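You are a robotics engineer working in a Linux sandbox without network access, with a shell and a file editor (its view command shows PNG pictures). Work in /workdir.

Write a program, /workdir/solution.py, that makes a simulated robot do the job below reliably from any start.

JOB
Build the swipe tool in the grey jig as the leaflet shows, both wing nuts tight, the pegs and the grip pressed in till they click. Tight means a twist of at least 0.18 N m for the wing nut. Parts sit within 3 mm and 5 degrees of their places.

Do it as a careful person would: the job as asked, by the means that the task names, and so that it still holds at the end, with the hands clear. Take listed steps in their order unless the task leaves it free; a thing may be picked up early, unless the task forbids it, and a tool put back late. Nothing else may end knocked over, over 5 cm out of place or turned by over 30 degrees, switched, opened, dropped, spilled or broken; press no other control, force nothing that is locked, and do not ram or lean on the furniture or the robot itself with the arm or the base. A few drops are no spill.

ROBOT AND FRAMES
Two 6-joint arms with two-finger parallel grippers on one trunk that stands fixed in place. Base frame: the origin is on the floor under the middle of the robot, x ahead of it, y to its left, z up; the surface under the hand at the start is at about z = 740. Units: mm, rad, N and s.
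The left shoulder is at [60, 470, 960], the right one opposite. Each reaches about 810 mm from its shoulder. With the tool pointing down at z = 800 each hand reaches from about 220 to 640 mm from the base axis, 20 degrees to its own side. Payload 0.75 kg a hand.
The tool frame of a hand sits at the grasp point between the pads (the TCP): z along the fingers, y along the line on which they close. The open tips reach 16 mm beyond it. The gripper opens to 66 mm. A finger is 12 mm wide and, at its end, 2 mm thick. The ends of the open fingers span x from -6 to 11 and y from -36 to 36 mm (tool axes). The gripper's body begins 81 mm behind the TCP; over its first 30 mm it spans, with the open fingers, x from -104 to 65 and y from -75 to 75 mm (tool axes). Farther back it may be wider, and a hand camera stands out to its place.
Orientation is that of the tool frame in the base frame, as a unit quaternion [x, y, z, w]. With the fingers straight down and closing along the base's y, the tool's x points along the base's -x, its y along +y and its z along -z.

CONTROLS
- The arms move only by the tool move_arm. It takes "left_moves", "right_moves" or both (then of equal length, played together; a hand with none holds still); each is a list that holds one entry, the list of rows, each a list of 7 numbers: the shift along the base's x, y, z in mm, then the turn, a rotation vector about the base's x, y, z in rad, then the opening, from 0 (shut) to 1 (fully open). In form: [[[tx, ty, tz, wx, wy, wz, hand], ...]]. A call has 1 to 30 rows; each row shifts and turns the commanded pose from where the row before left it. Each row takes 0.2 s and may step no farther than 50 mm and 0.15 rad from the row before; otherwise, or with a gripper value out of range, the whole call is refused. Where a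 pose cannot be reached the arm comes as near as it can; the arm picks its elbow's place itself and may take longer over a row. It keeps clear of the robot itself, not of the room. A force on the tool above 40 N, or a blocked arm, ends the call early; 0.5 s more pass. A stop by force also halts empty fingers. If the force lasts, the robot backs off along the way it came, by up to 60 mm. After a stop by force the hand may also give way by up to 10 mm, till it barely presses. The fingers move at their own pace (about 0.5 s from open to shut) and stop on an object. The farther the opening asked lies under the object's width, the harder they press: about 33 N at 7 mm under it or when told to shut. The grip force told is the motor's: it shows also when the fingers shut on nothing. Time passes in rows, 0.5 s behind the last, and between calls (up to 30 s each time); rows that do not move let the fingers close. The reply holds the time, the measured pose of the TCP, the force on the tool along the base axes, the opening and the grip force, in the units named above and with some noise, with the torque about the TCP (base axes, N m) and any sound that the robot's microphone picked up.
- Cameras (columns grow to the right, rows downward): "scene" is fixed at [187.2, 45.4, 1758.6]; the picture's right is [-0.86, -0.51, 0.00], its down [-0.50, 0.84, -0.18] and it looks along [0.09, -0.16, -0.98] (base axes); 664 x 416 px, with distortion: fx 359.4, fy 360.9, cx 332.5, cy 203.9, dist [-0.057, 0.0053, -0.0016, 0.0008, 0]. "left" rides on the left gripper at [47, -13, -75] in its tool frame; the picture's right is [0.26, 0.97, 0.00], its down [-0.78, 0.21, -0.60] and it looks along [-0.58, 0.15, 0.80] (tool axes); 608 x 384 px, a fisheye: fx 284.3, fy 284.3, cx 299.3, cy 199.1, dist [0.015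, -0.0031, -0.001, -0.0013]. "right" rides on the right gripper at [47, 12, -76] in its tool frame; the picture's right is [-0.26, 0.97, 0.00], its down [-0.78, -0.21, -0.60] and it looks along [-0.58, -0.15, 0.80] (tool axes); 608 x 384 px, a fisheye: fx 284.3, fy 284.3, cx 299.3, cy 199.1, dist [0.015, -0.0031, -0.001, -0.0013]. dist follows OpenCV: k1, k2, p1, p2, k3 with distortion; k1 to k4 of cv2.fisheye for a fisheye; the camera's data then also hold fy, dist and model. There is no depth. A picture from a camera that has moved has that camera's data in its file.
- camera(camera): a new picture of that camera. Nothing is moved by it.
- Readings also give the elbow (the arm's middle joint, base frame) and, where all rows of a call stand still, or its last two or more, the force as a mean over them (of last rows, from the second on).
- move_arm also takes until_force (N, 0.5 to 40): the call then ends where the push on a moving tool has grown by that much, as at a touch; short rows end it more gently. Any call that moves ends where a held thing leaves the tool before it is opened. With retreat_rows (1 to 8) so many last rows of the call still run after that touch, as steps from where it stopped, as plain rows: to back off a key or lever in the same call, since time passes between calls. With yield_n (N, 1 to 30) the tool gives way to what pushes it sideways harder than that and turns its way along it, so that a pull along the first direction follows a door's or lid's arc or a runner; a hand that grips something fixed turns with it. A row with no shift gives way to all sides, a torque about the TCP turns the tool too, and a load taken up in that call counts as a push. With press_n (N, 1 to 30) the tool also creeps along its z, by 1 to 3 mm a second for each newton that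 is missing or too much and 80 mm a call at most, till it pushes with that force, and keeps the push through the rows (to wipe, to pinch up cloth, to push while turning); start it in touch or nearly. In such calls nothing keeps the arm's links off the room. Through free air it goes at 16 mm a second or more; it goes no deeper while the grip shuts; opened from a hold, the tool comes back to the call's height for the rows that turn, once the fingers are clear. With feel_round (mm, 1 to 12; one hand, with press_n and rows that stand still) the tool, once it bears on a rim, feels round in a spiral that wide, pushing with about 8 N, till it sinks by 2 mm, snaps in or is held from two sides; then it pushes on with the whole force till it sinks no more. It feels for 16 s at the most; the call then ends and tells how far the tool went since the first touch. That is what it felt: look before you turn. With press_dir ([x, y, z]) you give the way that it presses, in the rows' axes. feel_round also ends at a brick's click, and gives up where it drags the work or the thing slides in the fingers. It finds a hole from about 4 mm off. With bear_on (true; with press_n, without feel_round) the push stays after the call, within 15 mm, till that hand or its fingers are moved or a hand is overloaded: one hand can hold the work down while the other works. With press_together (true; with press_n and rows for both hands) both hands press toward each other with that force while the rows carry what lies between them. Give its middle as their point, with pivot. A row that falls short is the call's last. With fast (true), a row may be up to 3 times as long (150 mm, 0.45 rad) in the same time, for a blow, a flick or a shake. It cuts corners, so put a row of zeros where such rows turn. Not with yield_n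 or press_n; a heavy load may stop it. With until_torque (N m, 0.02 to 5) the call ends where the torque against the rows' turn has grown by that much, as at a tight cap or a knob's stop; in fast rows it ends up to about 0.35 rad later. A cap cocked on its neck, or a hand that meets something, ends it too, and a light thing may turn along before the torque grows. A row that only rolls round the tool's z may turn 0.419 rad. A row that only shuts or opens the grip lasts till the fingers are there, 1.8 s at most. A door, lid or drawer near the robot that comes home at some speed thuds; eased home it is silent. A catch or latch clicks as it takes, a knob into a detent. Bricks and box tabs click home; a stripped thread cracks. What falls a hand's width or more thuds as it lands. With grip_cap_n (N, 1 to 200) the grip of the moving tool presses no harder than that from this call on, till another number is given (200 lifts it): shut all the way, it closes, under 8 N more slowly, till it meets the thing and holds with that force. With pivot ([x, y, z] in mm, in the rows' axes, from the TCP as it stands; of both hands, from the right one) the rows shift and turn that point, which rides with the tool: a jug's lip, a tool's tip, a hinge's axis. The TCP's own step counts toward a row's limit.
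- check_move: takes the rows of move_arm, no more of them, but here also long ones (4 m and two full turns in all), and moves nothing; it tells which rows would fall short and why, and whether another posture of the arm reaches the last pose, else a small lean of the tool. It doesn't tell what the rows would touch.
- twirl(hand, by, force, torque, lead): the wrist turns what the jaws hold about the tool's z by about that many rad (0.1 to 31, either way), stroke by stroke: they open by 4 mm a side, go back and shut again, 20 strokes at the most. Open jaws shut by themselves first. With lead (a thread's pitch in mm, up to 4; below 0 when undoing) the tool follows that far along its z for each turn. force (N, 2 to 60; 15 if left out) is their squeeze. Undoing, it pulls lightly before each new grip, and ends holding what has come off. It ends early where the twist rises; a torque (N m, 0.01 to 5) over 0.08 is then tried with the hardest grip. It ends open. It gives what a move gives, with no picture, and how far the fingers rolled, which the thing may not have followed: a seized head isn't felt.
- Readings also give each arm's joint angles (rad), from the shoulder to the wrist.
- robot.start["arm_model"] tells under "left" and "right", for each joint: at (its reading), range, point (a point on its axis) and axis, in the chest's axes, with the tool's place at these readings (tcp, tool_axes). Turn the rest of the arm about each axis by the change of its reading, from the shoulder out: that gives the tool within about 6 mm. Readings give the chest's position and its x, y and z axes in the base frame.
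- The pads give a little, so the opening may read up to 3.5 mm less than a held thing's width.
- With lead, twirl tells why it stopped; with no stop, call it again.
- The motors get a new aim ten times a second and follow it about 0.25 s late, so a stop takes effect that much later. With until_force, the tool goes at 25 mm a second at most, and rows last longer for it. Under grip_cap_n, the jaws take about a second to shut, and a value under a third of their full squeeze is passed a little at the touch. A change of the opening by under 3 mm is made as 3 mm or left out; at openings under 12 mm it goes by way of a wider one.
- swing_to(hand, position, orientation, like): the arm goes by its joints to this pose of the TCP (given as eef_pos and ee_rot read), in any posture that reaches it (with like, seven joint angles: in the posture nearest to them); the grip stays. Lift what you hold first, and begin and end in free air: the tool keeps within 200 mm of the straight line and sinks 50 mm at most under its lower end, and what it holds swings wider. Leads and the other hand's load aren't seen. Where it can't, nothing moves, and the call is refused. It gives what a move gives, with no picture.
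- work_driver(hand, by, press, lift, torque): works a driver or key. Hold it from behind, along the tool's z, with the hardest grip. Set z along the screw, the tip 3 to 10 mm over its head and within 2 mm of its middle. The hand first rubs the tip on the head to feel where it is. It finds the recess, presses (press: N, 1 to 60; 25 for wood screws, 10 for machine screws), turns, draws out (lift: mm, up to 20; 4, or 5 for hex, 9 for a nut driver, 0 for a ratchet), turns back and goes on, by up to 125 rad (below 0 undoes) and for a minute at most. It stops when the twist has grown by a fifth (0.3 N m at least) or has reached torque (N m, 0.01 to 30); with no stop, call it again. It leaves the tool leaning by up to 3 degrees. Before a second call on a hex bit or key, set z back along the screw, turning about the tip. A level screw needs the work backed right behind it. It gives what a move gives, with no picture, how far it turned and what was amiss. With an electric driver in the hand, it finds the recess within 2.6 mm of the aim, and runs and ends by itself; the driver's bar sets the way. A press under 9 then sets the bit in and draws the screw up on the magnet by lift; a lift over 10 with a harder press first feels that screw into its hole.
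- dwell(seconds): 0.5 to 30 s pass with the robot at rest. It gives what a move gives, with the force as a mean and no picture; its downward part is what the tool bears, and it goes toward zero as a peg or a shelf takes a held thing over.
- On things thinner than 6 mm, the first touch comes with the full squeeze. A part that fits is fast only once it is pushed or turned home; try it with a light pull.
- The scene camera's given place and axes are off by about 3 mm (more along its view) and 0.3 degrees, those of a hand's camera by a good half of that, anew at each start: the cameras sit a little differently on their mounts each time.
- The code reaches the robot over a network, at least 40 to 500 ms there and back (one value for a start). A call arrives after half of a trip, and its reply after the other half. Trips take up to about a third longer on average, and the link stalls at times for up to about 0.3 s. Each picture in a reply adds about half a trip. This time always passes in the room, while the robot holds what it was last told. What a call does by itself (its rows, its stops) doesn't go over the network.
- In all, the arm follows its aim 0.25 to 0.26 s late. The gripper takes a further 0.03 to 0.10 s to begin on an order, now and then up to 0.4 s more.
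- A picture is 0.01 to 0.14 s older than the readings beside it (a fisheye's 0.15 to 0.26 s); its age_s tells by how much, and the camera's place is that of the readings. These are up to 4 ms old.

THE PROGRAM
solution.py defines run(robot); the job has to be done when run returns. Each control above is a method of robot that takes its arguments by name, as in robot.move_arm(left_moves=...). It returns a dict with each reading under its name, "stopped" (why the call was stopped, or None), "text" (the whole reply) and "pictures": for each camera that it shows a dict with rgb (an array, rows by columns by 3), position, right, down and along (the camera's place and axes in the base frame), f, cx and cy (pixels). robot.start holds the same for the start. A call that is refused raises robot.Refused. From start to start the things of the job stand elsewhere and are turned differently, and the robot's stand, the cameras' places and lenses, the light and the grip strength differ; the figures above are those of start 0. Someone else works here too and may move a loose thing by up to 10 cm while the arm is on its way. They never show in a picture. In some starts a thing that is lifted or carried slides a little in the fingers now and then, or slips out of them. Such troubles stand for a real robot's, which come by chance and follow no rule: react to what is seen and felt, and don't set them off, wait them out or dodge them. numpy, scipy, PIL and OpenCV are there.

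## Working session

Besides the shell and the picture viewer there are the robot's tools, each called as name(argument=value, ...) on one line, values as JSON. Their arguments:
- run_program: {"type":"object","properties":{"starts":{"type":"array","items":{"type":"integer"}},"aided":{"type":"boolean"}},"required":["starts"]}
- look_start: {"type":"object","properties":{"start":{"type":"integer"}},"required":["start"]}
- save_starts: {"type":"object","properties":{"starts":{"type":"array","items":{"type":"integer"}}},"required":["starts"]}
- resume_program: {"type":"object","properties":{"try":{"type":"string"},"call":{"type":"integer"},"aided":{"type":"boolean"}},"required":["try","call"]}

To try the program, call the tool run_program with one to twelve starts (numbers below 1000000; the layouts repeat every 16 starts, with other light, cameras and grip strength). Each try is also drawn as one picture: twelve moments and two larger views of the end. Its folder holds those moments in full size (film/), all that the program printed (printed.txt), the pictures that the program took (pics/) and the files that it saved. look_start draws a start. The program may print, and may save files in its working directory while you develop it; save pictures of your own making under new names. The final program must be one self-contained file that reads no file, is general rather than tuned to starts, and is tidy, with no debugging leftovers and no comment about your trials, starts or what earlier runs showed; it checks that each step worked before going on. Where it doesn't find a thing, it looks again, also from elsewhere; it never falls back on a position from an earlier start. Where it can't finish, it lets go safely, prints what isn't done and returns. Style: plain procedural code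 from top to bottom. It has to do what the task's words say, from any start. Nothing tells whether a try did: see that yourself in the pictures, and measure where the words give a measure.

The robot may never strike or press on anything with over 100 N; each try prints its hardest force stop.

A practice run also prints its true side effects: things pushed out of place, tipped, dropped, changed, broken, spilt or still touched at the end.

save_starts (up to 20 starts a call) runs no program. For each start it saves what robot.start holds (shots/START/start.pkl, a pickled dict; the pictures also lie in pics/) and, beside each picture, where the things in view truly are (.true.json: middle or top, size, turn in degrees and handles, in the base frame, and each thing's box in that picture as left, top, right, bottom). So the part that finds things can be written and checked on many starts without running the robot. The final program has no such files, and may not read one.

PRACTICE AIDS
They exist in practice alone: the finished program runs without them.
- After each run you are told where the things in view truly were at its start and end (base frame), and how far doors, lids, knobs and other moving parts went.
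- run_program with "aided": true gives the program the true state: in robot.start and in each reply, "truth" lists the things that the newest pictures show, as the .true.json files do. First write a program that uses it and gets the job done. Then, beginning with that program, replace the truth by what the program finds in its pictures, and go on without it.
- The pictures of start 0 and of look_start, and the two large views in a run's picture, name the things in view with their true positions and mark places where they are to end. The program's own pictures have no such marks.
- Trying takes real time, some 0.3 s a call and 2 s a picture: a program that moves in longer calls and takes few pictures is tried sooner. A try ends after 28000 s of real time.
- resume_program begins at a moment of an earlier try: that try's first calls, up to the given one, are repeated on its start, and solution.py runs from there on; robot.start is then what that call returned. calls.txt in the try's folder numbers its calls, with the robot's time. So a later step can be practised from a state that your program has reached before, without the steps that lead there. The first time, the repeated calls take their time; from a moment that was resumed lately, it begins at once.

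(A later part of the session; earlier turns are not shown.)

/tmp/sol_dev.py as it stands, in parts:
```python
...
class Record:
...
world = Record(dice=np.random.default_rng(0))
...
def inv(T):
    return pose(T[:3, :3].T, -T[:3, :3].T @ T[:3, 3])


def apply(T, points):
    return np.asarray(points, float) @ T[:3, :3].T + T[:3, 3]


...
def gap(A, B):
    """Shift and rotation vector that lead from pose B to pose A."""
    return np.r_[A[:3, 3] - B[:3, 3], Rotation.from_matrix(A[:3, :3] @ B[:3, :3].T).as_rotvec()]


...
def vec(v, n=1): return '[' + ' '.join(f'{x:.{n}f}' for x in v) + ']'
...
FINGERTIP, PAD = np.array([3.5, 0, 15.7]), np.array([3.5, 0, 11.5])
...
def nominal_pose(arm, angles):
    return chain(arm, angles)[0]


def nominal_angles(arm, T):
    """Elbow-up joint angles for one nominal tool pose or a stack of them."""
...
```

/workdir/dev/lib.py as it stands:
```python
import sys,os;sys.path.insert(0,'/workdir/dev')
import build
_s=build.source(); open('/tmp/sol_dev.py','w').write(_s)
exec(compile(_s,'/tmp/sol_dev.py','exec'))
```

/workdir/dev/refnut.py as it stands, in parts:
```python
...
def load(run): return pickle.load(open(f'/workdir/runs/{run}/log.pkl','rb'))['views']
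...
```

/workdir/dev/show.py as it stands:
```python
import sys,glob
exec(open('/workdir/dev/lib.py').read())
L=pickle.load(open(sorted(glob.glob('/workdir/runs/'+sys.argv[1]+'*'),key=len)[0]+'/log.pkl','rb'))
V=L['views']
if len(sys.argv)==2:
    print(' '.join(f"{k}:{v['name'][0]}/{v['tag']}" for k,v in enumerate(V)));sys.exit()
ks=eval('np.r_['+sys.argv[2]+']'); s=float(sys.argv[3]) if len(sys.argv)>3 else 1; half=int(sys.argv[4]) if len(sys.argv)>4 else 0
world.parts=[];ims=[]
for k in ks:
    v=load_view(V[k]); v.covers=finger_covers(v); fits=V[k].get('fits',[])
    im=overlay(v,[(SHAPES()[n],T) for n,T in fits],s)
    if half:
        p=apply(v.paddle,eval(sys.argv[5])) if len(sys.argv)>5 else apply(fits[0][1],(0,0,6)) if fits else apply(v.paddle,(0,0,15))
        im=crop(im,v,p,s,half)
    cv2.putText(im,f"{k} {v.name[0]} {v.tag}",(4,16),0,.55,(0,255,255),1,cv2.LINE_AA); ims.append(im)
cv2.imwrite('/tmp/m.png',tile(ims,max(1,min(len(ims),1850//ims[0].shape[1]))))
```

View /tmp/m.png

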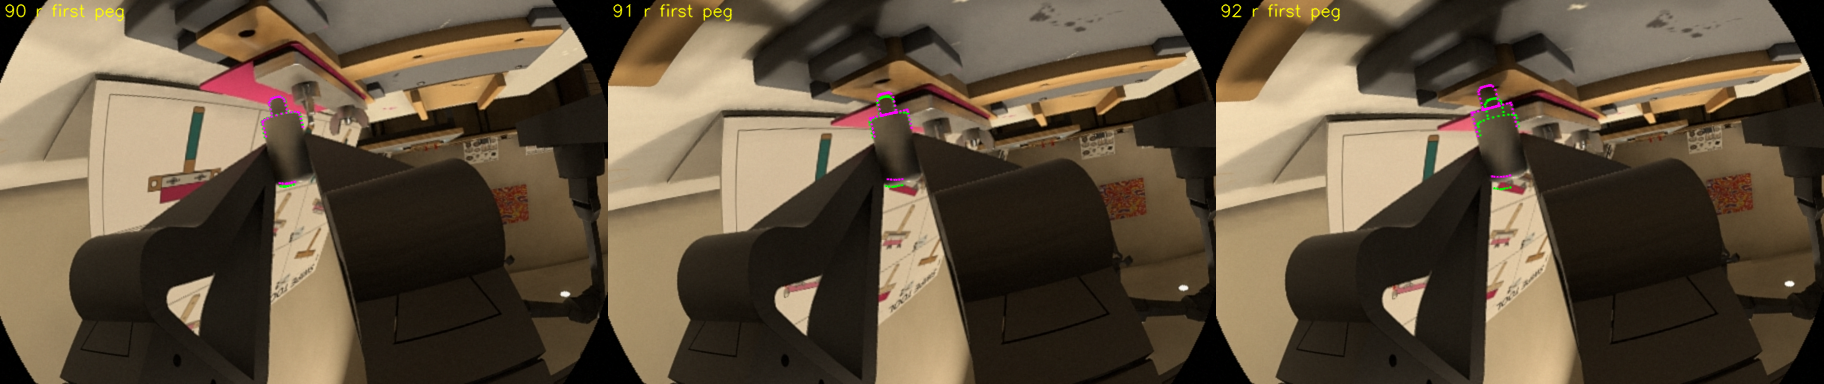

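```bash
cd /workdir/dev; cat > /tmp/a.py <<'E'
import sys,glob
exec(open('/workdir/dev/lib.py').read())
L=pickle.load(open('/workdir/runs/033_start41/log.pkl','rb'))
tr=L['trace']
world.state=L['state']; world.arms=[Record(**a) for a in L['arms']]
arm=world.arms[1]
P=L['views'][90]['paddle']
for k in range(889,903):
    t=tr[k]; r=t['reply']
    c=nominal_angles(arm,t['command'])
    print(k,'cmd-read',vec(1e3*(c-t['reading']),0),'read',vec(1e3*(t['reading']-tr[892]['reading']),0),'F',vec(r['right_wrist_force'],1),'T',vec(r['right_torque'],2), 'cam',vec(apply(inv(P)@t['tool'],(47,12,-76))))
print(inv(P)@tr[896]['tool'])
for t in L['things']: print(t)
E
python3 /tmp/a.py
```

```text
889 cmd-read [4 -25 1 19 16 1] read [0 -4 -2 -11 -6 14] F [-7.5 -4.8 5.4] T [-0.30 -0.02 -0.12] cam [-43.7 -170.1 32.4]
890 cmd-read [5 -25 -1 18 14 6] read [-1 -3 -0 -8 -3 6] F [-7.8 -4.4 5.5] T [-0.26 -0.03 -0.06] cam [-43.8 -170.7 31.7]
891 cmd-read [4 -28 1 14 10 13] read [1 1 -3 -4 1 -0] F [-8.4 -4.5 5.8] T [-0.21 -0.03 -0.07] cam [-43.9 -169.7 30.8]
892 cmd-read [5 -28 -1 9 10 15] read [0 0 0 0 0 0] F [-6.3 -4.1 5.9] T [-0.26 -0.05 -0.09] cam [-44.1 -170.3 30.7]
893 cmd-read [4 -27 -0 2 10 18] read [1 2 -1 10 1 -6] F [-8.0 -4.7 7.1] T [-0.30 0.00 -0.05] cam [-43.7 -169.6 30.4]
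894 cmd-read [5 -26 1 8 9 12] read [0 3 -3 6 2 -3] F [-7.0 -5.0 6.2] T [-0.25 0.00 -0.04] cam [-43.4 -169.6 30.4]
895 cmd-read [5 -24 1 8 9 10] read [0 4 -4 8 3 -4] F [-8.8 -5.4 7.1] T [-0.36 0.01 -0.04] cam [-43.2 -169.4 30.3]
896 cmd-read [5 -22 1 9 8 12] read [0 5 -5 9 5 -8] F [-6.9 -3.9 7.8] T [-0.32 0.00 -0.09] cam [-42.9 -169.2 30.1]
897 cmd-read [5 -17 10 5 2 7] read [0 7 -9 10 5 -3] F [-9.2 -5.7 13.1] T [-0.17 0.03 -0.19] cam [-42.3 -168.6 29.9]
898 cmd-read [6 -12 19 4 -8 7] read [-1 9 -10 9 9 -6] F [-1.4 -3.3 13.6] T [-0.15 -0.03 0.10] cam [-42.0 -168.6 29.6]
899 cmd-read [3 -4 24 -12 -10 17] read [2 9 -8 23 5 -18] F [1.8 0.1 16.6] T [-0.01 -0.01 0.20] cam [-42.4 -167.7 29.3]
900 cmd-read [-0 3 31 -19 -12 22] read [4 9 -7 29 3 -26] F [3.4 2.4 17.2] T [0.35 -0.09 0.09] cam [-42.5 -167.3 29.0]
901 cmd-read [-1 -30 13 -1 11 18] read [3 8 -4 24 6 -25] F [7.0 4.9 1.3] T [-0.25 -0.06 -0.06] cam [-43.2 -167.9 29.0]
902 cmd-read [1 -55 11 9 2 17] read [2 -31 1 -43 -2 41] F [9.8 4.2 -9.2] T [0.28 0.02 0.08] cam [-43.9 -168.4 43.9]
[[ -0.17  -0.94   0.29  -1.4 ]
 [ -0.48   0.34   0.81 -89.24]
 [ -0.86  -0.    -0.5   32.33]
 [  0.     0.     0.     1.  ]]
{'name': 'swipe sheet', 'centre': [388.0, 251.0, 761.0], 'size': [130.0, 56.0, 2.0], 'yaw': 3.0, 'tilt': 0, 'foot_top_z': [760.0, 762.0]}
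{'name': 'rubber strip', 'centre': [391.0, 191.0, 761.0], 'size': [130.0, 20.0, 3.0], 'yaw': 3.0, 'tilt': 0, 'foot_top_z': [760.0, 763.0]}
{'name': 'clamp bar', 'centre': [393.0, 138.0, 763.0], 'size': [130.0, 22.0, 6.0], 'yaw': 3.0, 'tilt': 0, 'foot_top_z': [760.0, 766.0]}
{'name': 'wing nut', 'centre': [475.0, -157.0, 746.0], 'size': [32.0, 14.0, 18.0], 'yaw': -177.0, 'tilt': 118, 'foot_top_z': [735.0, 756.0]}
{'name': 'wing nut', 'centre': [396.0, -367.0, 747.0], 'size': [32.0, 14.0, 18.0], 'yaw': 82.0, 'tilt': 90, 'foot_top_z': [740.0, 754.0]}
{'name': 'guide peg', 'centre': [358.0, -301.0, 747.0], 'size': [14.0, 14.0, 32.0], 'yaw': -68.0, 'tilt': 90, 'foot_top_z': [740.0, 754.0]}
{'name': 'guide peg', 'centre': [302.0, -217.0, 747.0], 'size': [14.0, 14.0, 32.0], 'yaw': -67.0, 'tilt': 90, 'foot_top_z': [740.0, 754.0]}
{'name': 'teal grip', 'centre': [647.0, -258.0, 751.0], 'size': [26.0, 96.0, 22.0], 'yaw': 5.0, 'tilt': 0, 'foot_top_z': [740.0, 761.0]}
{'name': 'strip rest', 'centre': [390.0, 201.0, 750.0], 'size': [164.0, 120.0, 20.0], 'yaw': -87.0, 'tilt': 0, 'foot_top_z': [740.0, 760.0]}
{'name': 'swipe paddle', 'centre': [428.0, -25.0, 768.0], 'size': [190.0, 165.0, 33.0], 'yaw': -90.0, 'tilt': 0, 'foot_top_z': [752.0, 785.0]}
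{'name': 'parts block', 'centre': [437.0, -228.0, 750.0], 'size': [124.0, 180.0, 21.0], 'yaw': -94.0, 'tilt': 0, 'foot_top_z': [740.0, 761.0]}
{'name': 'leaflet', 'centre': [655.0, 94.0, 873.0], 'size': [420.0, 193.0, 265.0], 'yaw': -85.0, 'tilt': 0, 'foot_top_z': [740.0, 1005.0]}
{'name': 'teal t-shirt', 'centre': [454.0, -670.0, 770.0], 'corners': [[360.0, -575.0, 755.0], [443.0, -776.0, 753.0], [566.0, -706.0, 746.0], [454.0, -570.0, 749.0]], 'top_z': 828.0, 'own_corners': [[376.0, -649.0, 742.0], [442.0, -699.0, 745.0], [441.0, -756.0, 741.0], [399.0, -581.0, 741.0]], 'lies_open': 0.17, 'neck': [552.0, -695.0, 749.0]}
```

View /workdir/runs/033_start41/film/11_2867s.png

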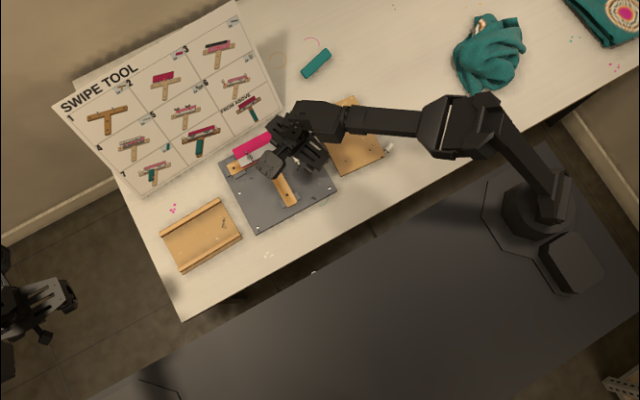

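```bash
cd /workdir/dev; cat > /tmp/a.py <<'E'
import sys,glob
exec(open('/workdir/dev/lib.py').read())
L=pickle.load(open('/workdir/runs/033_start41/log.pkl','rb'))
tr=L['trace']
last=None
for k,t in enumerate(tr):
    r=t['reply']
    P=[(x['centre'],x['yaw'],x['tilt'],x['foot_top_z']) for x in r.get('truth',[]) if x['name']=='swipe paddle']
    if P and P!=last: print(k,P); last=P
for k in (888,889,902):
  for x in tr[k]['reply'].get('truth',[]): print(k,x)
print(tr[900]['reply']['text'])
E
python3 /tmp/a.py | cut -c1-260
```

```text
0 [([427.0, -25.0, 768.0], -90.0, 0, [752.0, 785.0])]
91 [([428.0, -24.0, 768.0], -90.0, 0, [752.0, 785.0])]
121 [([427.0, -25.0, 768.0], -90.0, 0, [752.0, 785.0])]
142 [([428.0, -24.0, 768.0], -90.0, 0, [752.0, 785.0])]
144 [([428.0, -25.0, 769.0], -90.0, 0, [752.0, 785.0])]
145 [([428.0, -25.0, 768.0], -90.0, 0, [752.0, 785.0])]
146 [([428.0, -24.0, 769.0], -90.0, 0, [752.0, 785.0])]
147 [([427.0, -25.0, 768.0], -90.0, 0, [752.0, 785.0])]
148 [([428.0, -25.0, 769.0], -90.0, 0, [752.0, 785.0])]
149 [([428.0, -25.0, 768.0], -90.0, 0, [752.0, 785.0])]
161 [([427.0, -25.0, 768.0], -90.0, 0, [752.0, 785.0])]
165 [([428.0, -24.0, 768.0], -90.0, 0, [752.0, 785.0])]
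166 [([428.0, -25.0, 768.0], -90.0, 0, [752.0, 785.0])]
170 [([428.0, -25.0, 769.0], -90.0, 0, [752.0, 785.0])]
171 [([428.0, -25.0, 770.0], -90.0, 1, [752.0, 787.0])]
172 [([428.0, -25.0, 768.0], -90.0, 0, [752.0, 785.0])]
194 [([428.0, -24.0, 768.0], -90.0, 0, [752.0, 785.0])]
211 [([428.0, -25.0, 768.0], -90.0, 0, [752.0, 785.0])]
212 [([427.0, -25.0, 768.0], -90.0, 0, [752.0, 785.0])]
213 [([428.0, -24.0, 769.0], -90.0, 0, [752.0, 785.0])]
214 [([428.0, -24.0, 768.0], -90.0, 0, [752.0, 785.0])]
215 [([428.0, -25.0, 768.0], -90.0, 0, [752.0, 785.0])]
230 [([427.0, -25.0, 768.0], -90.0, 0, [752.0, 785.0])]
231 [([428.0, -24.0, 769.0], -90.0, 0, [752.0, 785.0])]
232 [([428.0, -24.0, 768.0], -90.0, 0, [752.0, 785.0])]
233 [([428.0, -25.0, 768.0], -90.0, 0, [752.0, 785.0])]
235 [([428.0, -25.0, 769.0], -90.0, 0, [752.0, 785.0])]
236 [([427.0, -25.0, 768.0], -90.0, 0, [752.0, 785.0])]
237 [([428.0, -25.0, 769.0], -90.0, 0, [752.0, 785.0])]
238 [([428.0, -24.0, 769.0], -90.0, 0, [752.0, 785.0])]
239 [([428.0, -24.0, 768.0], -90.0, 0, [752.0, 785.0])]
251 [([427.0, -25.0, 768.0], -90.0, 0, [752.0, 785.0])]
253 [([427.0, -25.0, 769.0], -90.0, 0, [752.0, 785.0])]
255 [([428.0, -25.0, 768.0], -90.0, 0, [752.0, 785.0])]
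258 [([427.0, -25.0, 768.0], -90.0, 0, [752.0, 785.0])]
259 [([428.0, -25.0, 768.0], -90.0, 0, [752.0, 785.0])]
261 [([428.0, -24.0, 769.0], -90.0, 0, [752.0, 785.0])]
262 [([428.0, -24.0, 768.0], -90.0, 0, [752.0, 785.0])]
274 [([427.0, -25.0, 768.0], -90.0, 0, [752.0, 785.0])]
275 [([428.0, -24.0, 768.0], -90.0, 0, [752.0, 785.0])]
276 [([427.0, -25.0, 768.0], -90.0, 0, [752.0, 785.0])]
278 [([427.0, -25.0, 769.0], -90.0, 0, [752.0, 785.0])]
279 [([428.0, -24.0, 768.0], -90.0, 0, [752.0, 785.0])]
280 [([428.0, -24.0, 769.0], -90.0, 1, [751.0, 787.0])]
281 [([428.0, -24.0, 768.0], -90.0, 0, [752.0, 785.0])]
282 [([428.0, -24.0, 769.0], -90.0, 0, [752.0, 785.0])]
283 [([428.0, -24.0, 768.0], -90.0, 0, [752.0, 785.0])]
284 [([428.0, -24.0, 769.0], -90.0, 0, [752.0, 785.0])]
285 [([428.0, -24.0, 768.0], -90.0, 0, [752.0, 785.0])]
296 [([427.0, -25.0, 768.0], -90.0, 0, [752.0, 785.0])]
297 [([428.0, -25.0, 768.0], -90.0, 0, [752.0, 785.0])]
298 [([427.0, -25.0, 768.0], -90.0, 0, [752.0, 785.0])]
299 [([427.0, -25.0, 769.0], -90.0, 0, [752.0, 785.0])]
300 [([428.0, -24.0, 769.0], -90.0, 0, [752.0, 785.0])]
301 [([428.0, -24.0, 768.0], -90.0, 0, [752.0, 785.0])]
302 [([428.0, -24.0, 769.0], -90.0, 1, [751.0, 787.0])]
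303 [([428.0, -24.0, 769.0], -90.0, 0, [752.0, 786.0])]
304 [([428.0, -25.0, 769.0], -90.0, 0, [752.0, 785.0])]
305 [([428.0, -25.0, 768.0], -90.0, 0, [752.0, 785.0])]
306 [([428.0, -24.0, 770.0], -90.0, 1, [752.0, 787.0])]
307 [([428.0, -24.0, 768.0], -90.0, 0, [752.0, 785.0])]
319 [([427.0, -25.0, 768.0], -90.0, 0, [752.0, 785.0])]
320 [([428.0, -24.0, 769.0], -90.0, 0, [752.0, 785.0])]
321 [([428.0, -25.0, 769.0], -90.0, 0, [752.0, 785.0])]
322 [([428.0, -24.0, 768.0], -90.0, 0, [752.0, 785.0])]
323 [([428.0, -25.0, 768.0], -90.0, 0, [752.0, 785.0])]
324 [([428.0, -25.0, 769.0], -90.0, 0, [752.0, 785.0])]
325 [([428.0, -25.0, 768.0], -90.0, 0, [752.0, 785.0])]
327 [([428.0, -24.0, 769.0], -90.0, 0, [752.0, 785.0])]
328 [([428.0, -25.0, 768.0], -90.0, 0, [752.0, 785.0])]
344 [([427.0, -25.0, 768.0], -90.0, 0, [752.0, 785.0])]
345 [([428.0, -25.0, 768.0], -90.0, 0, [752.0, 785.0])]
348 [([427.0, -25.0, 769.0], -90.0, 0, [752.0, 785.0])]
349 [([428.0, -25.0, 769.0], -90.0, 0, [752.0, 785.0])]
350 [([428.0, -25.0, 768.0], -90.0, 0, [752.0, 785.0])]
352 [([428.0, -24.0, 768.0], -90.0, 0, [752.0, 785.0])]
353 [([428.0, -24.0, 769.0], -90.0, 0, [752.0, 785.0])]
354 [([428.0, -24.0, 768.0], -90.0, 0, [752.0, 785.0])]
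369 [([428.0, -25.0, 768.0], -90.0, 0, [752.0, 785.0])]
375 [([428.0, -24.0, 768.0], -90.0, 0, [752.0, 785.0])]
376 [([428.0, -24.0, 769.0], -90.0, 0, [752.0, 785.0])]
377 [([428.0, -24.0, 768.0], -90.0, 0, [752.0, 785.0])]
389 [([428.0, -25.0, 768.0], -90.0, 0, [752.0, 785.0])]
390 [([427.0, -25.0, 768.0], -90.0, 0, [752.0, 785.0])]
393 [([428.0, -25.0, 769.0], -90.0, 1, [751.0, 787.0])]
394 [([428.0, -24.0, 769.0], -90.0, 0, [752.0, 786.0])]
395 [([428.0, -25.0, 769.0], -90.0, 0, [752.0, 785.0])]
396 [([428.0, -25.0, 768.0], -90.0, 0, [752.0, 785.0])]
397 [([428.0, -24.0, 769.0], -90.0, 0, [752.0, 785.0])]
398 [([428.0, -25.0, 768.0], -90.0, 0, [752.0, 785.0])]
418 [([427.0, -25.0, 768.0], -90.0, 0, [752.0, 785.0])]
419 [([428.0, -25.0, 768.0], -90.0, 0, [752.0, 785.0])]
462 [([427.0, -25.0, 768.0], -90.0, 0, [752.0, 785.0])]
463 [([428.0, -25.0, 769.0], -90.0, 0, [752.0, 785.0])]
464 [([428.0, -25.0, 768.0], -90.0, 0, [752.0, 785.0])]
521 [([427.0, -25.0, 768.0], -90.0, 0, [752.0, 785.0])]
536 [([427.0, -25.0, 769.0], -90.0, 0, [752.0, 785.0])]
537 [([427.0, -25.0, 768.0], -90.0, 0, [752.0, 785.0])]
551 [([427.0, -24.0, 768.0], -90.0, 0, [752.0, 785.0])]
557 [([427.0, -25.0, 768.0], -90.0, 0, [752.0, 785.0])]
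558 [([427.0, -24.0, 768.0], -90.0, 0, [752.0, 785.0])]
585 [([427.0, -24.0, 769.0], -90.0, 0, [752.0, 785.0])]
587 [([428.0, -24.0, 769.0], -90.0, 1, [751.0, 787.0])]
588 [([428.0, -25.0, 770.0], -90.0, 1, [752.0, 788.0])]
589 [([427.0, -25.0, 768.0], -90.0, 0, [752.0, 785.0])]
590 [([428.0, -25.0, 768.0], -90.0, 0, [752.0, 785.0])]
591 [([427.0, -25.0, 768.0], -90.0, 0, [752.0, 785.0])]
592 [([427.0, -24.0, 768.0], -90.0, 0, [752.0, 785.0])]
608 [([428.0, -25.0, 769.0], -90.0, 0, [752.0, 785.0])]
610 [([428.0, -24.0, 768.0], -90.0, 0, [752.0, 785.0])]
611 [([428.0, -25.0, 769.0], -90.0, 0, [751.0, 786.0])]
612 [([427.0, -25.0, 768.0], -90.0, 0, [752.0, 785.0])]
613 [([428.0, -25.0, 768.0], -90.0, 0, [752.0, 785.0])]
614 [([427.0, -25.0, 768.0], -90.0, 0, [752.0, 785.0])]
628 [([427.0, -24.0, 768.0], -90.0, 0, [752.0, 785.0])]
634 [([427.0, -25.0, 768.0], -90.0, 0, [752.0, 785.0])]
651 [([427.0, -24.0, 768.0], -90.0, 0, [752.0, 785.0])]
653 [([427.0, -24.0, 769.0], -90.0, 0, [752.0, 785.0])]
654 [([427.0, -25.0, 769.0], -90.0, 0, [752.0, 785.0])]
655 [([428.0, -25.0, 768.0], -90.0, 0, [752.0, 785.0])]
656 [([427.0, -25.0, 769.0], -90.0, 0, [752.0, 785.0])]
657 [([427.0, -25.0, 769.0], -90.0, 0, [751.0, 786.0])]
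658 [([427.0, -25.0, 768.0], -90.0, 0, [752.0, 785.0])]
659 [([428.0, -25.0, 768.0], -90.0, 0, [752.0, 785.0])]
660 [([427.0, -25.0, 768.0], -90.0, 0, [752.0, 785.0])]
674 [([427.0, -24.0, 768.0], -90.0, 0, [752.0, 785.0])]
676 [([428.0, -24.0, 769.0], -90.0, 0, [752.0, 785.0])]
677 [([428.0, -25.0, 768.0], -90.0, 0, [752.0, 785.0])]
678 [([427.0, -24.0, 768.0], -90.0, 0, [752.0, 785.0])]
679 [([428.0, -25.0, 769.0], -90.0, 0, [752.0, 785.0])]
681 [([428.0, -25.0, 768.0], -90.0, 0, [752.0, 785.0])]
683 [([427.0, -25.0, 768.0], -90.0, 0, [752.0, 785.0])]
684 [([427.0, -24.0, 768.0], -90.0, 0, [752.0, 785.0])]
712 [([428.0, -25.0, 769.0], -90.0, 0, [752.0, 785.0])]
713 [([427.0, -25.0, 768.0], -90.0, 0, [752.0, 785.0])]
730 [([427.0, -24.0, 768.0], -90.0, 0, [752.0, 785.0])]
731 [([427.0, -25.0, 768.0], -90.0, 0, [752.0, 785.0])]
732 [([427.0, -24.0, 769.0], -90.0, 0, [752.0, 785.0])]
733 [([428.0, -24.0, 769.0], -90.0, 0, [752.0, 785.0])]
734 [([428.0, -25.0, 769.0], -90.0, 0, [752.0, 785.0])]
735 [([427.0, -25.0, 768.0], -90.0, 0, [752.0, 785.0])]
736 [([428.0, -25.0, 768.0], -90.0, 0, [752.0, 785.0])]
737 [([428.0, -25.0, 769.0], -90.0, 0, [752.0, 785.0])]
738 [([428.0, -25.0, 768.0], -90.0, 0, [752.0, 785.0])]
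739 [([427.0, -25.0, 768.0], -90.0, 0, [752.0, 785.0])]
753 [([427.0, -24.0, 768.0], -90.0, 0, [752.0, 785.0])]
757 [([427.0, -25.0, 768.0], -90.0, 0, [752.0, 785.0])]
774 [([427.0, -24.0, 768.0], -90.0, 0, [752.0, 785.0])]
776 [([428.0, -25.0, 768.0], -90.0, 0, [752.0, 785.0])]
777 [([427.0, -24.0, 768.0], -90.0, 0, [752.0, 785.0])]
778 [([428.0, -25.0, 768.0], -90.0, 0, [752.0, 785.0])]
779 [([427.0, -25.0, 768.0], -90.0, 0, [752.0, 785.0])]
781 [([427.0, -24.0, 768.0], -90.0, 0, [752.0, 785.0])]
798 [([428.0, -25.0, 769.0], -90.0, 0, [752.0, 785.0])]
799 [([427.0, -25.0, 769.0], -90.0, 0, [752.0, 785.0])]
800 [([428.0, -25.0, 769.0], -90.0, 0, [752.0, 785.0])]
801 [([428.0, -25.0, 768.0], -90.0, 0, [752.0, 785.0])]
803 [([427.0, -25.0, 768.0], -90.0, 0, [752.0, 785.0])]
804 [([427.0, -24.0, 768.0], -90.0, 0, [752.0, 785.0])]
819 [([428.0, -25.0, 768.0], -90.0, 0, [752.0, 785.0])]
820 [([427.0, -24.0, 768.0], -90.0, 0, [752.0, 785.0])]
821 [([428.0, -24.0, 768.0], -90.0, 0, [752.0, 785.0])]
823 [([428.0, -25.0, 768.0], -90.0, 0, [752.0, 785.0])]
824 [([427.0, -25.0, 768.0], -90.0, 0, [752.0, 785.0])]
827 [([427.0, -24.0, 769.0], -90.0, 0, [751.0, 786.0])]
828 [([427.0, -25.0, 768.0], -90.0, 0, [752.0, 785.0])]
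830 [([427.0, -24.0, 768.0], -90.0, 0, [752.0, 785.0])]
841 [([427.0, -24.0, 769.0], -90.0, 0, [752.0, 785.0])]
842 [([427.0, -24.0, 769.0], -90.0, 1, [751.0, 787.0])]
843 [([427.0, -24.0, 769.0], -90.0, 1, [751.0, 788.0])]
844 [([427.0, -24.0, 768.0], -90.0, 0, [752.0, 785.0])]
858 [([427.0, -24.0, 769.0], -90.0, 0, [752.0, 785.0])]
859 [([427.0, -24.0, 768.0], -90.0, 0, [752.0, 785.0])]
860 [([427.0, -24.0, 769.0], -90.0, 1, [751.0, 787.0])]
862 [([427.0, -24.0, 768.0], -90.0, 0, [752.0, 785.0])]
896 [([427.0, -25.0, 768.0], -90.0, 0, [752.0, 785.0])]
897 [([427.0, -25.0, 769.0], -90.0, 0, [752.0, 785.0])]
900 [([427.0, -25.0, 768.0], -90.0, 0, [752.0, 785.0])]
888 {'name': 'swipe sheet', 'centre': [510.0, -24.0, 762.0], 'size': [130.0, 56.0, 2.0], 'yaw': -89.0, 'tilt': 0, 'foot_top_z': [761.0, 763.0]}
888 {'name': 'rubber strip', 'centre': [494.0, -25.0, 764.0], 'size': [130.0, 20.0, 3.0], 'yaw': 91.0, 'tilt': 0, 'foot_top_z': [763.0, 766.0]}
888 {'name': 'clamp bar', 'centre': [494.0, -24.0, 769.0], 'size': [130.0, 22.0, 6.0], 'yaw': 91.0, 'tilt': 0, 'foot_top_z': [766.0, 772.0]}
888 {'name': 'wing nut', 'centre': [495.0, -60.0, 781.0], 'size': [32.0, 14.0, 18.0], 'yaw': -114.0, 'tilt': 0, 'foot_top_z': [772.0, 790.0]}
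888 {'name': 'wing nut', 'centre': [495.0, 12.0, 781.0], 'size': [32.0, 14.0, 18.0], 'yaw': 12.0, 'tilt': 0, 'foot_top_z': [772.0, 790.0]}
888 {'name': 'guide peg', 'centre': [358.0, -301.0, 747.0], 'size': [14.0, 14.0, 32.0], 'yaw': -68.0, 'tilt': 90, 'foot_top_z': [740.0, 754.0]}
888 {'name': 'guide peg', 'centre': [495.0, -107.0, 783.0], 'size': [14.0, 14.0, 32.0], 'yaw': -110.0, 'tilt': 0, 'foot_top_z': [767.0, 799.0]}
888 {'name': 'teal grip', 'centre': [649.0, -256.0, 750.0], 'size': [26.0, 96.0, 22.0], 'yaw': 17.0, 'tilt': 34, 'foot_top_z': [734.0, 766.0]}
888 {'name': 'swipe paddle', 'centre': [427.0, -24.0, 768.0], 'size': [190.0, 165.0, 33.0], 'yaw': -90.0, 'tilt': 0, 'foot_top_z': [752.0, 785.0]}
888 {'name': 'parts block', 'centre': [437.0, -229.0, 750.0], 'size': [124.0, 180.0, 21.0], 'yaw': -94.0, 'tilt': 0, 'foot_top_z': [740.0, 761.0]}
888 {'name': 'leaflet', 'centre': [655.0, 94.0, 873.0], 'size': [420.0, 193.0, 265.0], 'yaw': -85.0, 'tilt': 0, 'foot_top_z': [740.0, 1005.0]}
888 {'name': 'strip rest', 'centre': [390.0, 201.0, 750.0], 'size': [164.0, 120.0, 20.0], 'yaw': -87.0, 'tilt': 0, 'foot_top_z': [740.0, 760.0]}
889 {'name': 'swipe sheet', 'centre': [510.0, -24.0, 762.0], 'size': [130.0, 56.0, 2.0], 'yaw': -89.0, 'tilt': 0, 'foot_top_z': [761.0, 763.0]}
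889 {'name': 'rubber strip', 'centre': [494.0, -25.0, 764.0], 'size': [130.0, 20.0, 3.0], 'yaw': 91.0, 'tilt': 0, 'foot_top_z': [763.0, 766.0]}
889 {'name': 'clamp bar', 'centre': [494.0, -24.0, 769.0], 'size': [130.0, 22.0, 6.0], 'yaw': 91.0, 'tilt': 0, 'foot_top_z': [766.0, 772.0]}
889 {'name': 'wing nut', 'centre': [495.0, -60.0, 781.0], 'size': [32.0, 14.0, 18.0], 'yaw': -114.0, 'tilt': 0, 'foot_top_z': [772.0, 790.0]}
889 {'name': 'wing nut', 'centre': [495.0, 12.0, 781.0], 'size': [32.0, 14.0, 18.0], 'yaw': 12.0, 'tilt': 0, 'foot_top_z': [772.0, 790.0]}
889 {'name': 'guide peg', 'centre': [358.0, -301.0, 747.0], 'size': [14.0, 14.0, 32.0], 'yaw': -68.0, 'tilt': 90, 'foot_top_z': [740.0, 754.0]}
889 {'name': 'guide peg', 'centre': [496.0, -107.0, 780.0], 'size': [14.0, 14.0, 32.0], 'yaw': -110.0, 'tilt': 0, 'foot_top_z': [765.0, 796.0]}
889 {'name': 'teal grip', 'centre': [649.0, -256.0, 750.0], 'size': [26.0, 96.0, 22.0], 'yaw': 17.0, 'tilt': 34, 'foot_top_z': [734.0, 766.0]}
889 {'name': 'swipe paddle', 'centre': [427.0, -24.0, 768.0], 'size': [190.0, 165.0, 33.0], 'yaw': -90.0, 'tilt': 0, 'foot_top_z': [752.0, 785.0]}
889 {'name': 'parts block', 'centre': [437.0, -229.0, 750.0], 'size': [124.0, 180.0, 21.0], 'yaw': -94.0, 'tilt': 0, 'foot_top_z': [740.0, 761.0]}
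889 {'name': 'leaflet', 'centre': [655.0, 94.0, 873.0], 'size': [420.0, 193.0, 265.0], 'yaw': -85.0, 'tilt': 0, 'foot_top_z': [740.0, 1005.0]}
889 {'name': 'strip rest', 'centre': [390.0, 201.0, 750.0], 'size': [164.0, 120.0, 20.0], 'yaw': -87.0, 'tilt': 0, 'foot_top_z': [740.0, 760.0]}
902 {'name': 'swipe sheet', 'centre': [510.0, -24.0, 762.0], 'size': [130.0, 56.0, 2.0], 'yaw': -90.0, 'tilt': 0, 'foot_top_z': [761.0, 763.0]}
902 {'name': 'rubber strip', 'centre': [494.0, -25.0, 764.0], 'size': [130.0, 20.0, 3.0], 'yaw': 91.0, 'tilt': 0, 'foot_top_z': [763.0, 766.0]}
902 {'name': 'clamp bar', 'centre': [494.0, -25.0, 769.0], 'size': [130.0, 22.0, 6.0], 'yaw': 91.0, 'tilt': 0, 'foot_top_z': [766.0, 772.0]}
902 {'name': 'wing nut', 'centre': [495.0, -61.0, 781.0], 'size': [32.0, 14.0, 18.0], 'yaw': -114.0, 'tilt': 0, 'foot_top_z': [772.0, 790.0]}
902 {'name': 'wing nut', 'centre': [495.0, 11.0, 781.0], 'size': [32.0, 14.0, 18.0], 'yaw': 12.0, 'tilt': 0, 'foot_top_z': [772.0, 790.0]}
902 {'name': 'guide peg', 'centre': [358.0, -301.0, 747.0], 'size': [14.0, 14.0, 32.0], 'yaw': -68.0, 'tilt': 90, 'foot_top_z': [740.0, 754.0]}
902 {'name': 'guide peg', 'centre': [492.0, -109.0, 791.0], 'size': [14.0, 14.0, 32.0], 'yaw': -100.0, 'tilt': 8, 'foot_top_z': [774.0, 807.0]}
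902 {'name': 'teal grip', 'centre': [649.0, -256.0, 750.0], 'size': [26.0, 96.0, 22.0], 'yaw': 17.0, 'tilt': 34, 'foot_top_z': [734.0, 766.0]}
902 {'name': 'swipe paddle', 'centre': [427.0, -25.0, 768.0], 'size': [190.0, 165.0, 33.0], 'yaw': -90.0, 'tilt': 0, 'foot_top_z': [752.0, 785.0]}
902 {'name': 'parts block', 'centre': [437.0, -229.0, 750.0], 'size': [124.0, 180.0, 21.0], 'yaw': -94.0, 'tilt': 0, 'foot_top_z': [740.0, 761.0]}
902 {'name': 'leaflet', 'centre': [655.0, 94.0, 873.0], 'size': [420.0, 193.0, 265.0], 'yaw': -85.0, 'tilt': 0, 'foot_top_z': [740.0, 1005.0]}
902 {'name': 'strip rest', 'centre': [390.0, 201.0, 750.0], 'size': [164.0, 120.0, 20.0], 'yaw': -87.0, 'tilt': 0, 'foot_top_z': [740.0, 760.0]}
time_s: 2821.6
left_eef_pos: [333.7, 445.2, 991.6]
left_ee_rot: [0.012, 0.999, -0.009, 0.029]
left_wrist_force: [0.1, 0.1, 0.0]
left_torque: [0.02, 0.0, 0.01]
left_width: 66.0
left_grip_force: 0.0
left_joint angles: [0.08, -0.286, 0.0, 2.105, 0.016, 1.265, 0.052]
left_elbow: [32.0, 472.0, 1265.0]
right_eef_pos: [496.7, -105.4, 799.6]
right_ee_rot: [-0.508, 0.69, 0.295, 0.422]
right_wrist_force: [3.4, 2.4, 17.2]
right_torque: [0.35, -0.09, 0.09]
right_width: 12.6
right_grip_force: 25.8
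right_joint angles: [0.48, 0.766, 0.0, 1.742, 1.937, 0.716, -2.491]
right_elbow: [282.9, -354.0, 1134.9]
right joints allow a turn about the tool's z of: [5.411, -0.524]
chest position: [-0.2, -0.1, 960.0]
chest axes: [[1.0, 0.0, 0.0003], [0.0, 1.0, -0.0001], [-0.0003, 0.0001, 1.0]]
```

```bash
cd /workdir/dev; python3 show.py 033_start41 "90,91,92" 4 300 "(0,-82,5)"
```

```text
(no output)
```

View /tmp/m.png

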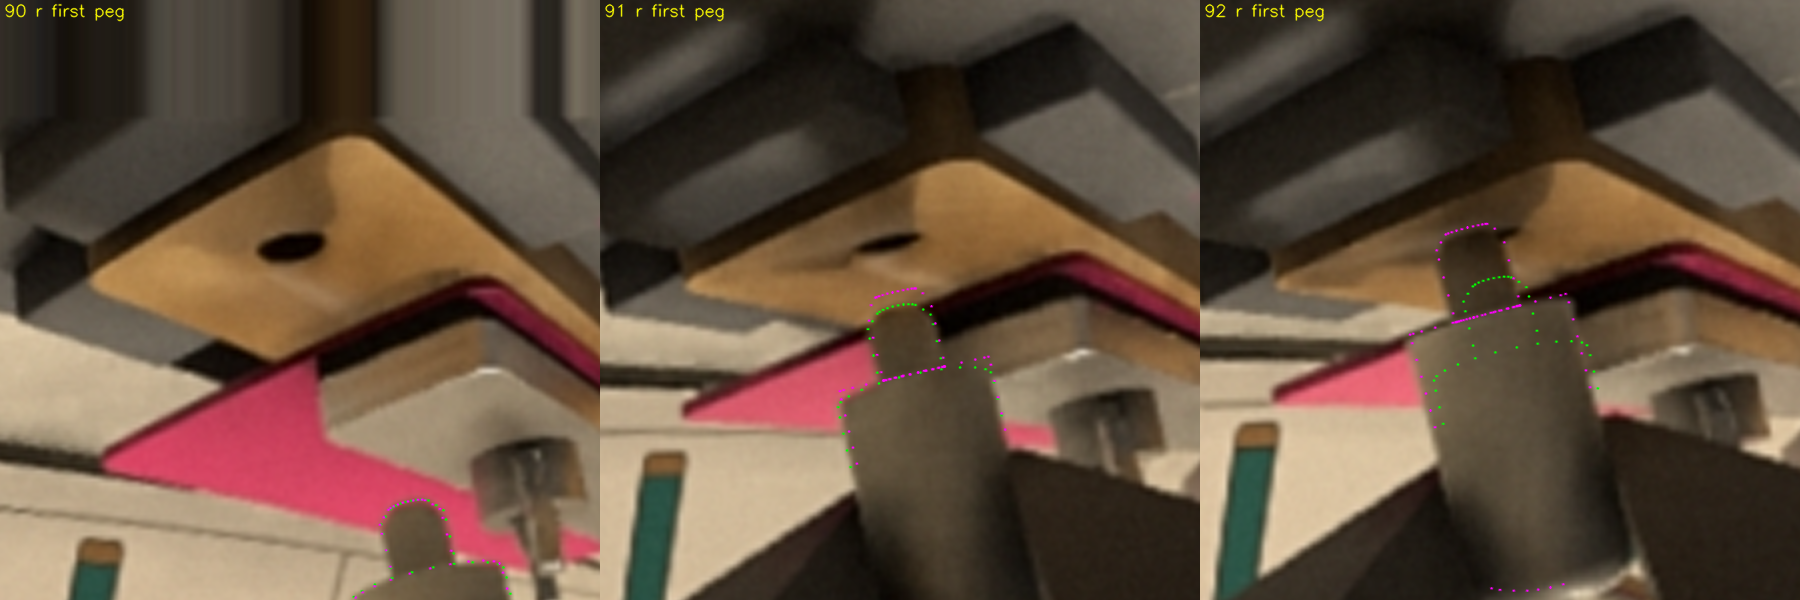

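```bash
cd /workdir/dev; cat > /tmp/a.py <<'E'
import sys,glob
exec(open('/workdir/dev/lib.py').read())
L=pickle.load(open('/workdir/runs/033_start41/log.pkl','rb'))
tr=L['trace']
for k in range(886,903):
  for x in tr[k]['reply'].get('truth',[]):
    if x['name']=='guide peg' and x['centre'][0]>400: print(k,x['centre'],x['yaw'],x['tilt'],x['foot_top_z'], vec(apply(inv(L['views'][90]['paddle'])@tr[k]['tool'],PAD)), tr[k]['reply']['text'].count('heard'))
E
python3 /tmp/a.py | cut -c1-260
```

```text
886 [491.0, -100.0, 803.0] -108.0 2 [787.0, 819.0] [-4.3 -75.5 46.8] 0
887 [493.0, -105.0, 783.0] -109.0 1 [767.0, 799.0] [-1.5 -80.9 27.4] 0
888 [495.0, -107.0, 783.0] -110.0 0 [767.0, 799.0] [0.3 -82.6 27.4] 0
889 [496.0, -107.0, 780.0] -110.0 0 [765.0, 796.0] [0.7 -82.6 24.6] 0
890 [495.0, -107.0, 780.0] -110.0 1 [764.0, 796.0] [0.4 -83.1 24.1] 0
891 [493.0, -111.0, 777.0] -100.0 4 [761.0, 793.0] [-0.0 -81.8 23.6] 0
892 [493.0, -111.0, 777.0] -101.0 4 [761.0, 793.0] [0.2 -82.7 23.4] 0
893 [494.0, -111.0, 777.0] -101.0 4 [761.0, 793.0] [1.0 -82.1 23.5] 0
894 [494.0, -111.0, 777.0] -101.0 4 [761.0, 793.0] [1.1 -82.0 23.5] 0
895 [494.0, -110.0, 777.0] -101.0 4 [761.0, 793.0] [1.3 -81.8 23.5] 0
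896 [495.0, -110.0, 777.0] -101.0 4 [761.0, 793.0] [1.4 -81.6 23.5] 0
897 [495.0, -110.0, 777.0] -101.0 5 [760.0, 793.0] [2.3 -81.1 23.4] 0
898 [495.0, -110.0, 777.0] -101.0 5 [760.0, 793.0] [2.4 -80.9 23.3] 0
899 [495.0, -109.0, 777.0] -101.0 7 [760.0, 793.0] [2.3 -80.3 23.2] 0
900 [495.0, -109.0, 777.0] -101.0 8 [760.0, 793.0] [2.2 -79.8 23.0] 0
901 [494.0, -109.0, 777.0] -101.0 8 [760.0, 793.0] [1.2 -80.3 22.9] 0
902 [492.0, -109.0, 791.0] -100.0 8 [774.0, 807.0] [-0.9 -80.2 36.9] 0
```

```bash
cd /workdir/dev; cat > /tmp/a.py <<'E'
import sys,glob
exec(open('/workdir/dev/lib.py').read())
L=pickle.load(open('/workdir/runs/033_start41/log.pkl','rb'))
tr=L['trace']
world.state=L['state']; world.arms=[Record(**a) for a in L['arms']]
arms={a.name:a for a in world.arms}
ks=[k for k,t in enumerate(tr) if t['reply']['stopped']]
print(ks)
for k0 in ks:
  print(tr[k0]['reply']['stopped'])
  for k in range(k0-2,k0+22):
    t=tr[k]; r=t['reply']; arm=arms[t['arm']]
    c=nominal_angles(arm,t['command'])
    print(k,t['arm'][0],len(t['rows']),'q',vec(t['reading'],1),'cmd-read',vec(1e3*(c-t['reading']),0),'d',vec(gap(t['command'],nominal_pose(arm,t['reading']))[:3],0),'way',vec(t['way'][:3],0),'dr',vec(1e3*t['droop'][:3],0),r[t['arm']+'_width'])
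E
python3 /tmp/a.py | cut -c1-260; grep -v '^         ~' ../runs/033_start41/debug.txt | grep -n "Trying\|stroke" | cut -c1-110 | head -24
```

```text
[398]
stopped in row 3 (right hand): the held thing left the tool; the commanded pose is now the measured one
396 r 5 q [0.8 1.2 0.6 -0.0 1.2 2.4] cmd-read [0 -26 13 9 -12 25] d [1 4 12] way [1 1 1] dr [2 -38 8] 19.4
397 r 5 q [0.8 1.2 0.6 -0.0 1.3 2.8] cmd-read [2 -31 26 7 -24 37] d [0 3 11] way [1 1 1] dr [2 -38 8] 19.7
398 r 3 q [0.8 1.2 0.6 -0.0 1.3 2.9] cmd-read [0 -33 31 3 -28 23] d [1 2 10] way [1 1 1] dr [2 -38 8] 19.4
399 l 4 q [-0.1 -0.1 1.9 -0.0 1.3 -0.1] cmd-read [-1 -9 -16 0 23 -4] d [-0 -0 7] way [1 -1 1] dr [0 -10 -14] 66.0
400 r 4 q [0.8 1.2 0.6 -0.0 1.3 2.9] cmd-read [-0 -0 -0 0 0 -0] d [-0 0 0] way [0 0 0] dr [2 -38 8] 19.4
401 r 3 q [0.8 1.2 0.6 -0.0 1.3 2.9] cmd-read [-0 -0 -0 0 0 -0] d [-0 -0 0] way [0 0 0] dr [2 -38 8] 30.3
402 r 4 q [0.8 1.1 0.6 -0.0 1.3 2.9] cmd-read [5 -28 0 -3 3 8] d [-0 3 16] way [1 -1 -1] dr [2 -38 8] 30.3
403 r 3 q [0.8 1.1 0.6 -0.0 1.3 2.9] cmd-read [4 -29 4 -0 2 7] d [-0 3 16] way [1 -1 -1] dr [2 -38 8] 66.0
404 r 27 q [0.7 1.2 0.5 0.0 1.3 -0.0] cmd-read [1 -52 119 -10 -117 1] d [1 -1 -4] way [-1 1 1] dr [2 -38 8] 66.0
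405 r 12 q [0.8 1.2 0.4 -0.1 1.4 1.2] cmd-read [13 -39 98 -33 -76 32] d [-3 -0 -6] way [1 1 -1] dr [2 -38 8] 66.0
406 r 24 q [0.6 1.3 0.4 0.3 1.4 -1.3] cmd-read [-10 -77 117 36 -91 -47] d [2 0 13] way [-1 -1 1] dr [2 -38 8] 66.0
407 r 3 q [0.6 1.3 0.4 0.3 1.4 -1.3] cmd-read [-10 -76 119 36 -94 -47] d [1 0 12] way [-1 -1 1] dr [2 -38 8] 19.4
408 r 5 q [0.8 1.2 0.5 -0.0 1.4 -0.9] cmd-read [-3 -87 132 11 -109 -4] d [-0 0 13] way [1 -1 1] dr [2 -38 8] 19.4
409 r 7 q [0.8 1.2 0.5 -0.0 1.4 -0.9] cmd-read [-7 -74 136 21 -121 -16] d [-0 -1 3] way [-1 -1 1] dr [2 -38 8] 19.4
410 r 3 q [0.8 1.2 0.5 -0.0 1.3 -0.9] cmd-read [-7 -47 116 15 -109 -11] d [-0 -2 -6] way [-1 -1 1] dr [2 -38 8] 19.4
411 r 3 q [0.8 1.2 0.5 -0.0 1.3 -0.9] cmd-read [-5 -49 111 12 -111 -8] d [1 -0 -4] way [-1 -1 1] dr [2 -38 8] 19.4
412 r 3 q [0.8 1.2 0.5 -0.0 1.3 -0.9] cmd-read [-5 -46 111 13 -117 -8] d [1 0 -5] way [-1 -1 1] dr [2 -38 8] 19.4
413 r 3 q [0.8 1.2 0.5 -0.0 1.3 -0.9] cmd-read [-5 -48 117 14 -118 -8] d [0 -0 -6] way [-1 -1 1] dr [2 -38 8] 19.4
414 r 3 q [0.8 1.2 0.5 -0.0 1.3 -0.9] cmd-read [-5 -45 116 17 -113 -10] d [-1 -1 -7] way [-1 -1 1] dr [2 -38 8] 19.4
415 r 3 q [0.8 1.2 0.5 -0.0 1.3 -0.9] cmd-read [-5 -42 111 17 -103 -10] d [-2 -2 -7] way [-1 -1 1] dr [2 -38 8] 19.4
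416 r 3 q [0.8 1.2 0.5 -0.0 1.3 -0.9] cmd-read [-6 -45 114 18 -101 -11] d [-2 -2 -7] way [-1 -1 1] dr [2 -38 8] 19.4
417 r 5 q [0.8 1.2 0.5 -0.0 1.3 -0.5] cmd-read [-5 -51 115 8 -110 4] d [1 -2 -3] way [-1 -1 1] dr [2 -38 8] 19.4
418 r 5 q [0.8 1.3 0.5 -0.0 1.3 -0.2] cmd-read [-0 -56 125 -4 -121 7] d [0 -1 -3] way [-1 -1 1] dr [2 -38 8] 19.4
419 r 5 q [0.8 1.2 0.5 -0.0 1.3 0.1] cmd-read [1 -53 117 -10 -110 46] d [0 -1 -2] way [-1 -1 1] dr [2 -38 8] 20.1
35:#607 v26   stroke r lean 8 q2 0.61 idle 39 span 225/225 down 5 worst [2.6 1.1 4.0] tq 5 2 -0 -1 3 -1 3 11 -
37:#631 v27   stroke r lean 8 q2 0.61 idle 41 span 225/225 down 3 worst [1.5 1.2 4.0] tq 2 3 -2 -0 -1 3 -4 2 8
39:#655 v28   stroke r lean 8 q2 0.61 idle 40 span 225/225 down 3 worst [1.3 0.6 2.1] tq -7 -6 -1 -1 2 -1 1 8 
41:#678 v29   stroke r lean 8 q2 0.61 idle 40 span 225/225 down 2 worst [1.5 0.7 0.8] tq 6 -1 2 -0 -1 3 -2 8 4
43:#701 v30   stroke r lean 8 q2 0.62 idle 41 span 225/225 down 2 worst [2.0 1.2 3.1] tq -1 -6 -5 -1 6 9 2 -3 
45:#725 v31   stroke r lean 8 q2 0.61 idle 42 span 225/225 down 3 worst [1.8 0.8 4.3] tq -3 -0 -2 3 1 8 6 2 7 
47:#749 v32   stroke r lean 8 q2 0.60 idle 41 span 225/225 down 3 worst [1.7 0.6 3.2] tq -1 -2 4 -2 9 4 5 0 9 
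49:#772 v33   stroke r lean 8 q2 0.60 idle 43 span 225/225 down 2 worst [1.4 0.9 4.3] tq 4 -3 -2 1 3 4 5 3 7 -
51:#796 v34   stroke r lean 8 q2 0.60 idle 40 span 225/225 down 3 worst [2.1 0.9 2.3] tq -1 3 2 0 1 -3 -2 6 0 
53:#821 v35   stroke r lean 8 q2 0.61 idle 42 span 225/225 down 4 worst [1.1 0.4 2.2] tq -7 2 -1 2 -2 3 4 2 11
55:#845 v36   stroke r lean 8 q2 0.61 idle 40 span 225/225 down 3 worst [0.8 0.5 1.6] tq -3 6 1 -0 -2 1 4 1 4 
57:Trying again: stopped in row 3 (right hand): the held thing left the tool.
64:#897 v40   stroke r lean 8 q2 0.52 idle 40 span 76/215 down 9 worst [2.3 1.7 3.7] tq -3 1 1 -1 -1 0 -2 -3 1
66:#908 v41   stroke r lean 8 q2 0.52 idle 42 span 0/112 down 3 worst [0.4 0.9 6.1] tq 
69:#924 v42   stroke r lean 8 q2 0.53 idle 41 span 60/190 down 4 worst [0.8 0.3 1.4] tq 6 3 56
72:#944 v43   stroke r lean 8 q2 0.55 idle 42 span 56/112 down 4 worst [1.3 0.7 4.4] tq -0 1 5 0 5 3 47
109:#1063 v65   stroke l lean 16 q2 0.61 idle 38 span 240/240 down 2 worst [1.1 0.9 1.9] tq -3 11 -2 0 5 11 16
111:#1075 v66   stroke l lean 16 q2 0.67 idle 43 span 0/225 down 3 worst [0.3 1.6 8.7] tq 
113:#1097 v67   stroke l lean 16 q2 0.64 idle 39 span 220/220 down 3 worst [1.8 2.5 3.1] tq -3 -2 -2 4 7 4 0 -
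115:#1121 v68   stroke l lean 16 q2 0.62 idle 41 span 225/225 down 3 worst [2.3 2.5 3.8] tq -5 8 0 4 1 -0 10 7
117:#1145 v69   stroke l lean 16 q2 0.62 idle 38 span 225/225 down 3 worst [1.8 1.5 1.7] tq -3 8 11 9 -2 5 1 -
119:#1168 v70   stroke l lean 16 q2 0.62 idle 43 span 220/220 down 3 worst [1.8 2.5 3.7] tq -2 -4 8 1 0 5 5 2 
121:#1193 v71   stroke l lean 16 q2 0.62 idle 42 span 225/225 down 4 worst [2.3 2.1 3.1] tq -3 -2 0 4 4 5 2 10
123:#1207 v72   stroke l lean 16 q2 0.65 idle 40 span 40/225 down 3 worst [1.1 2.5 4.7] tq -7 -2
```

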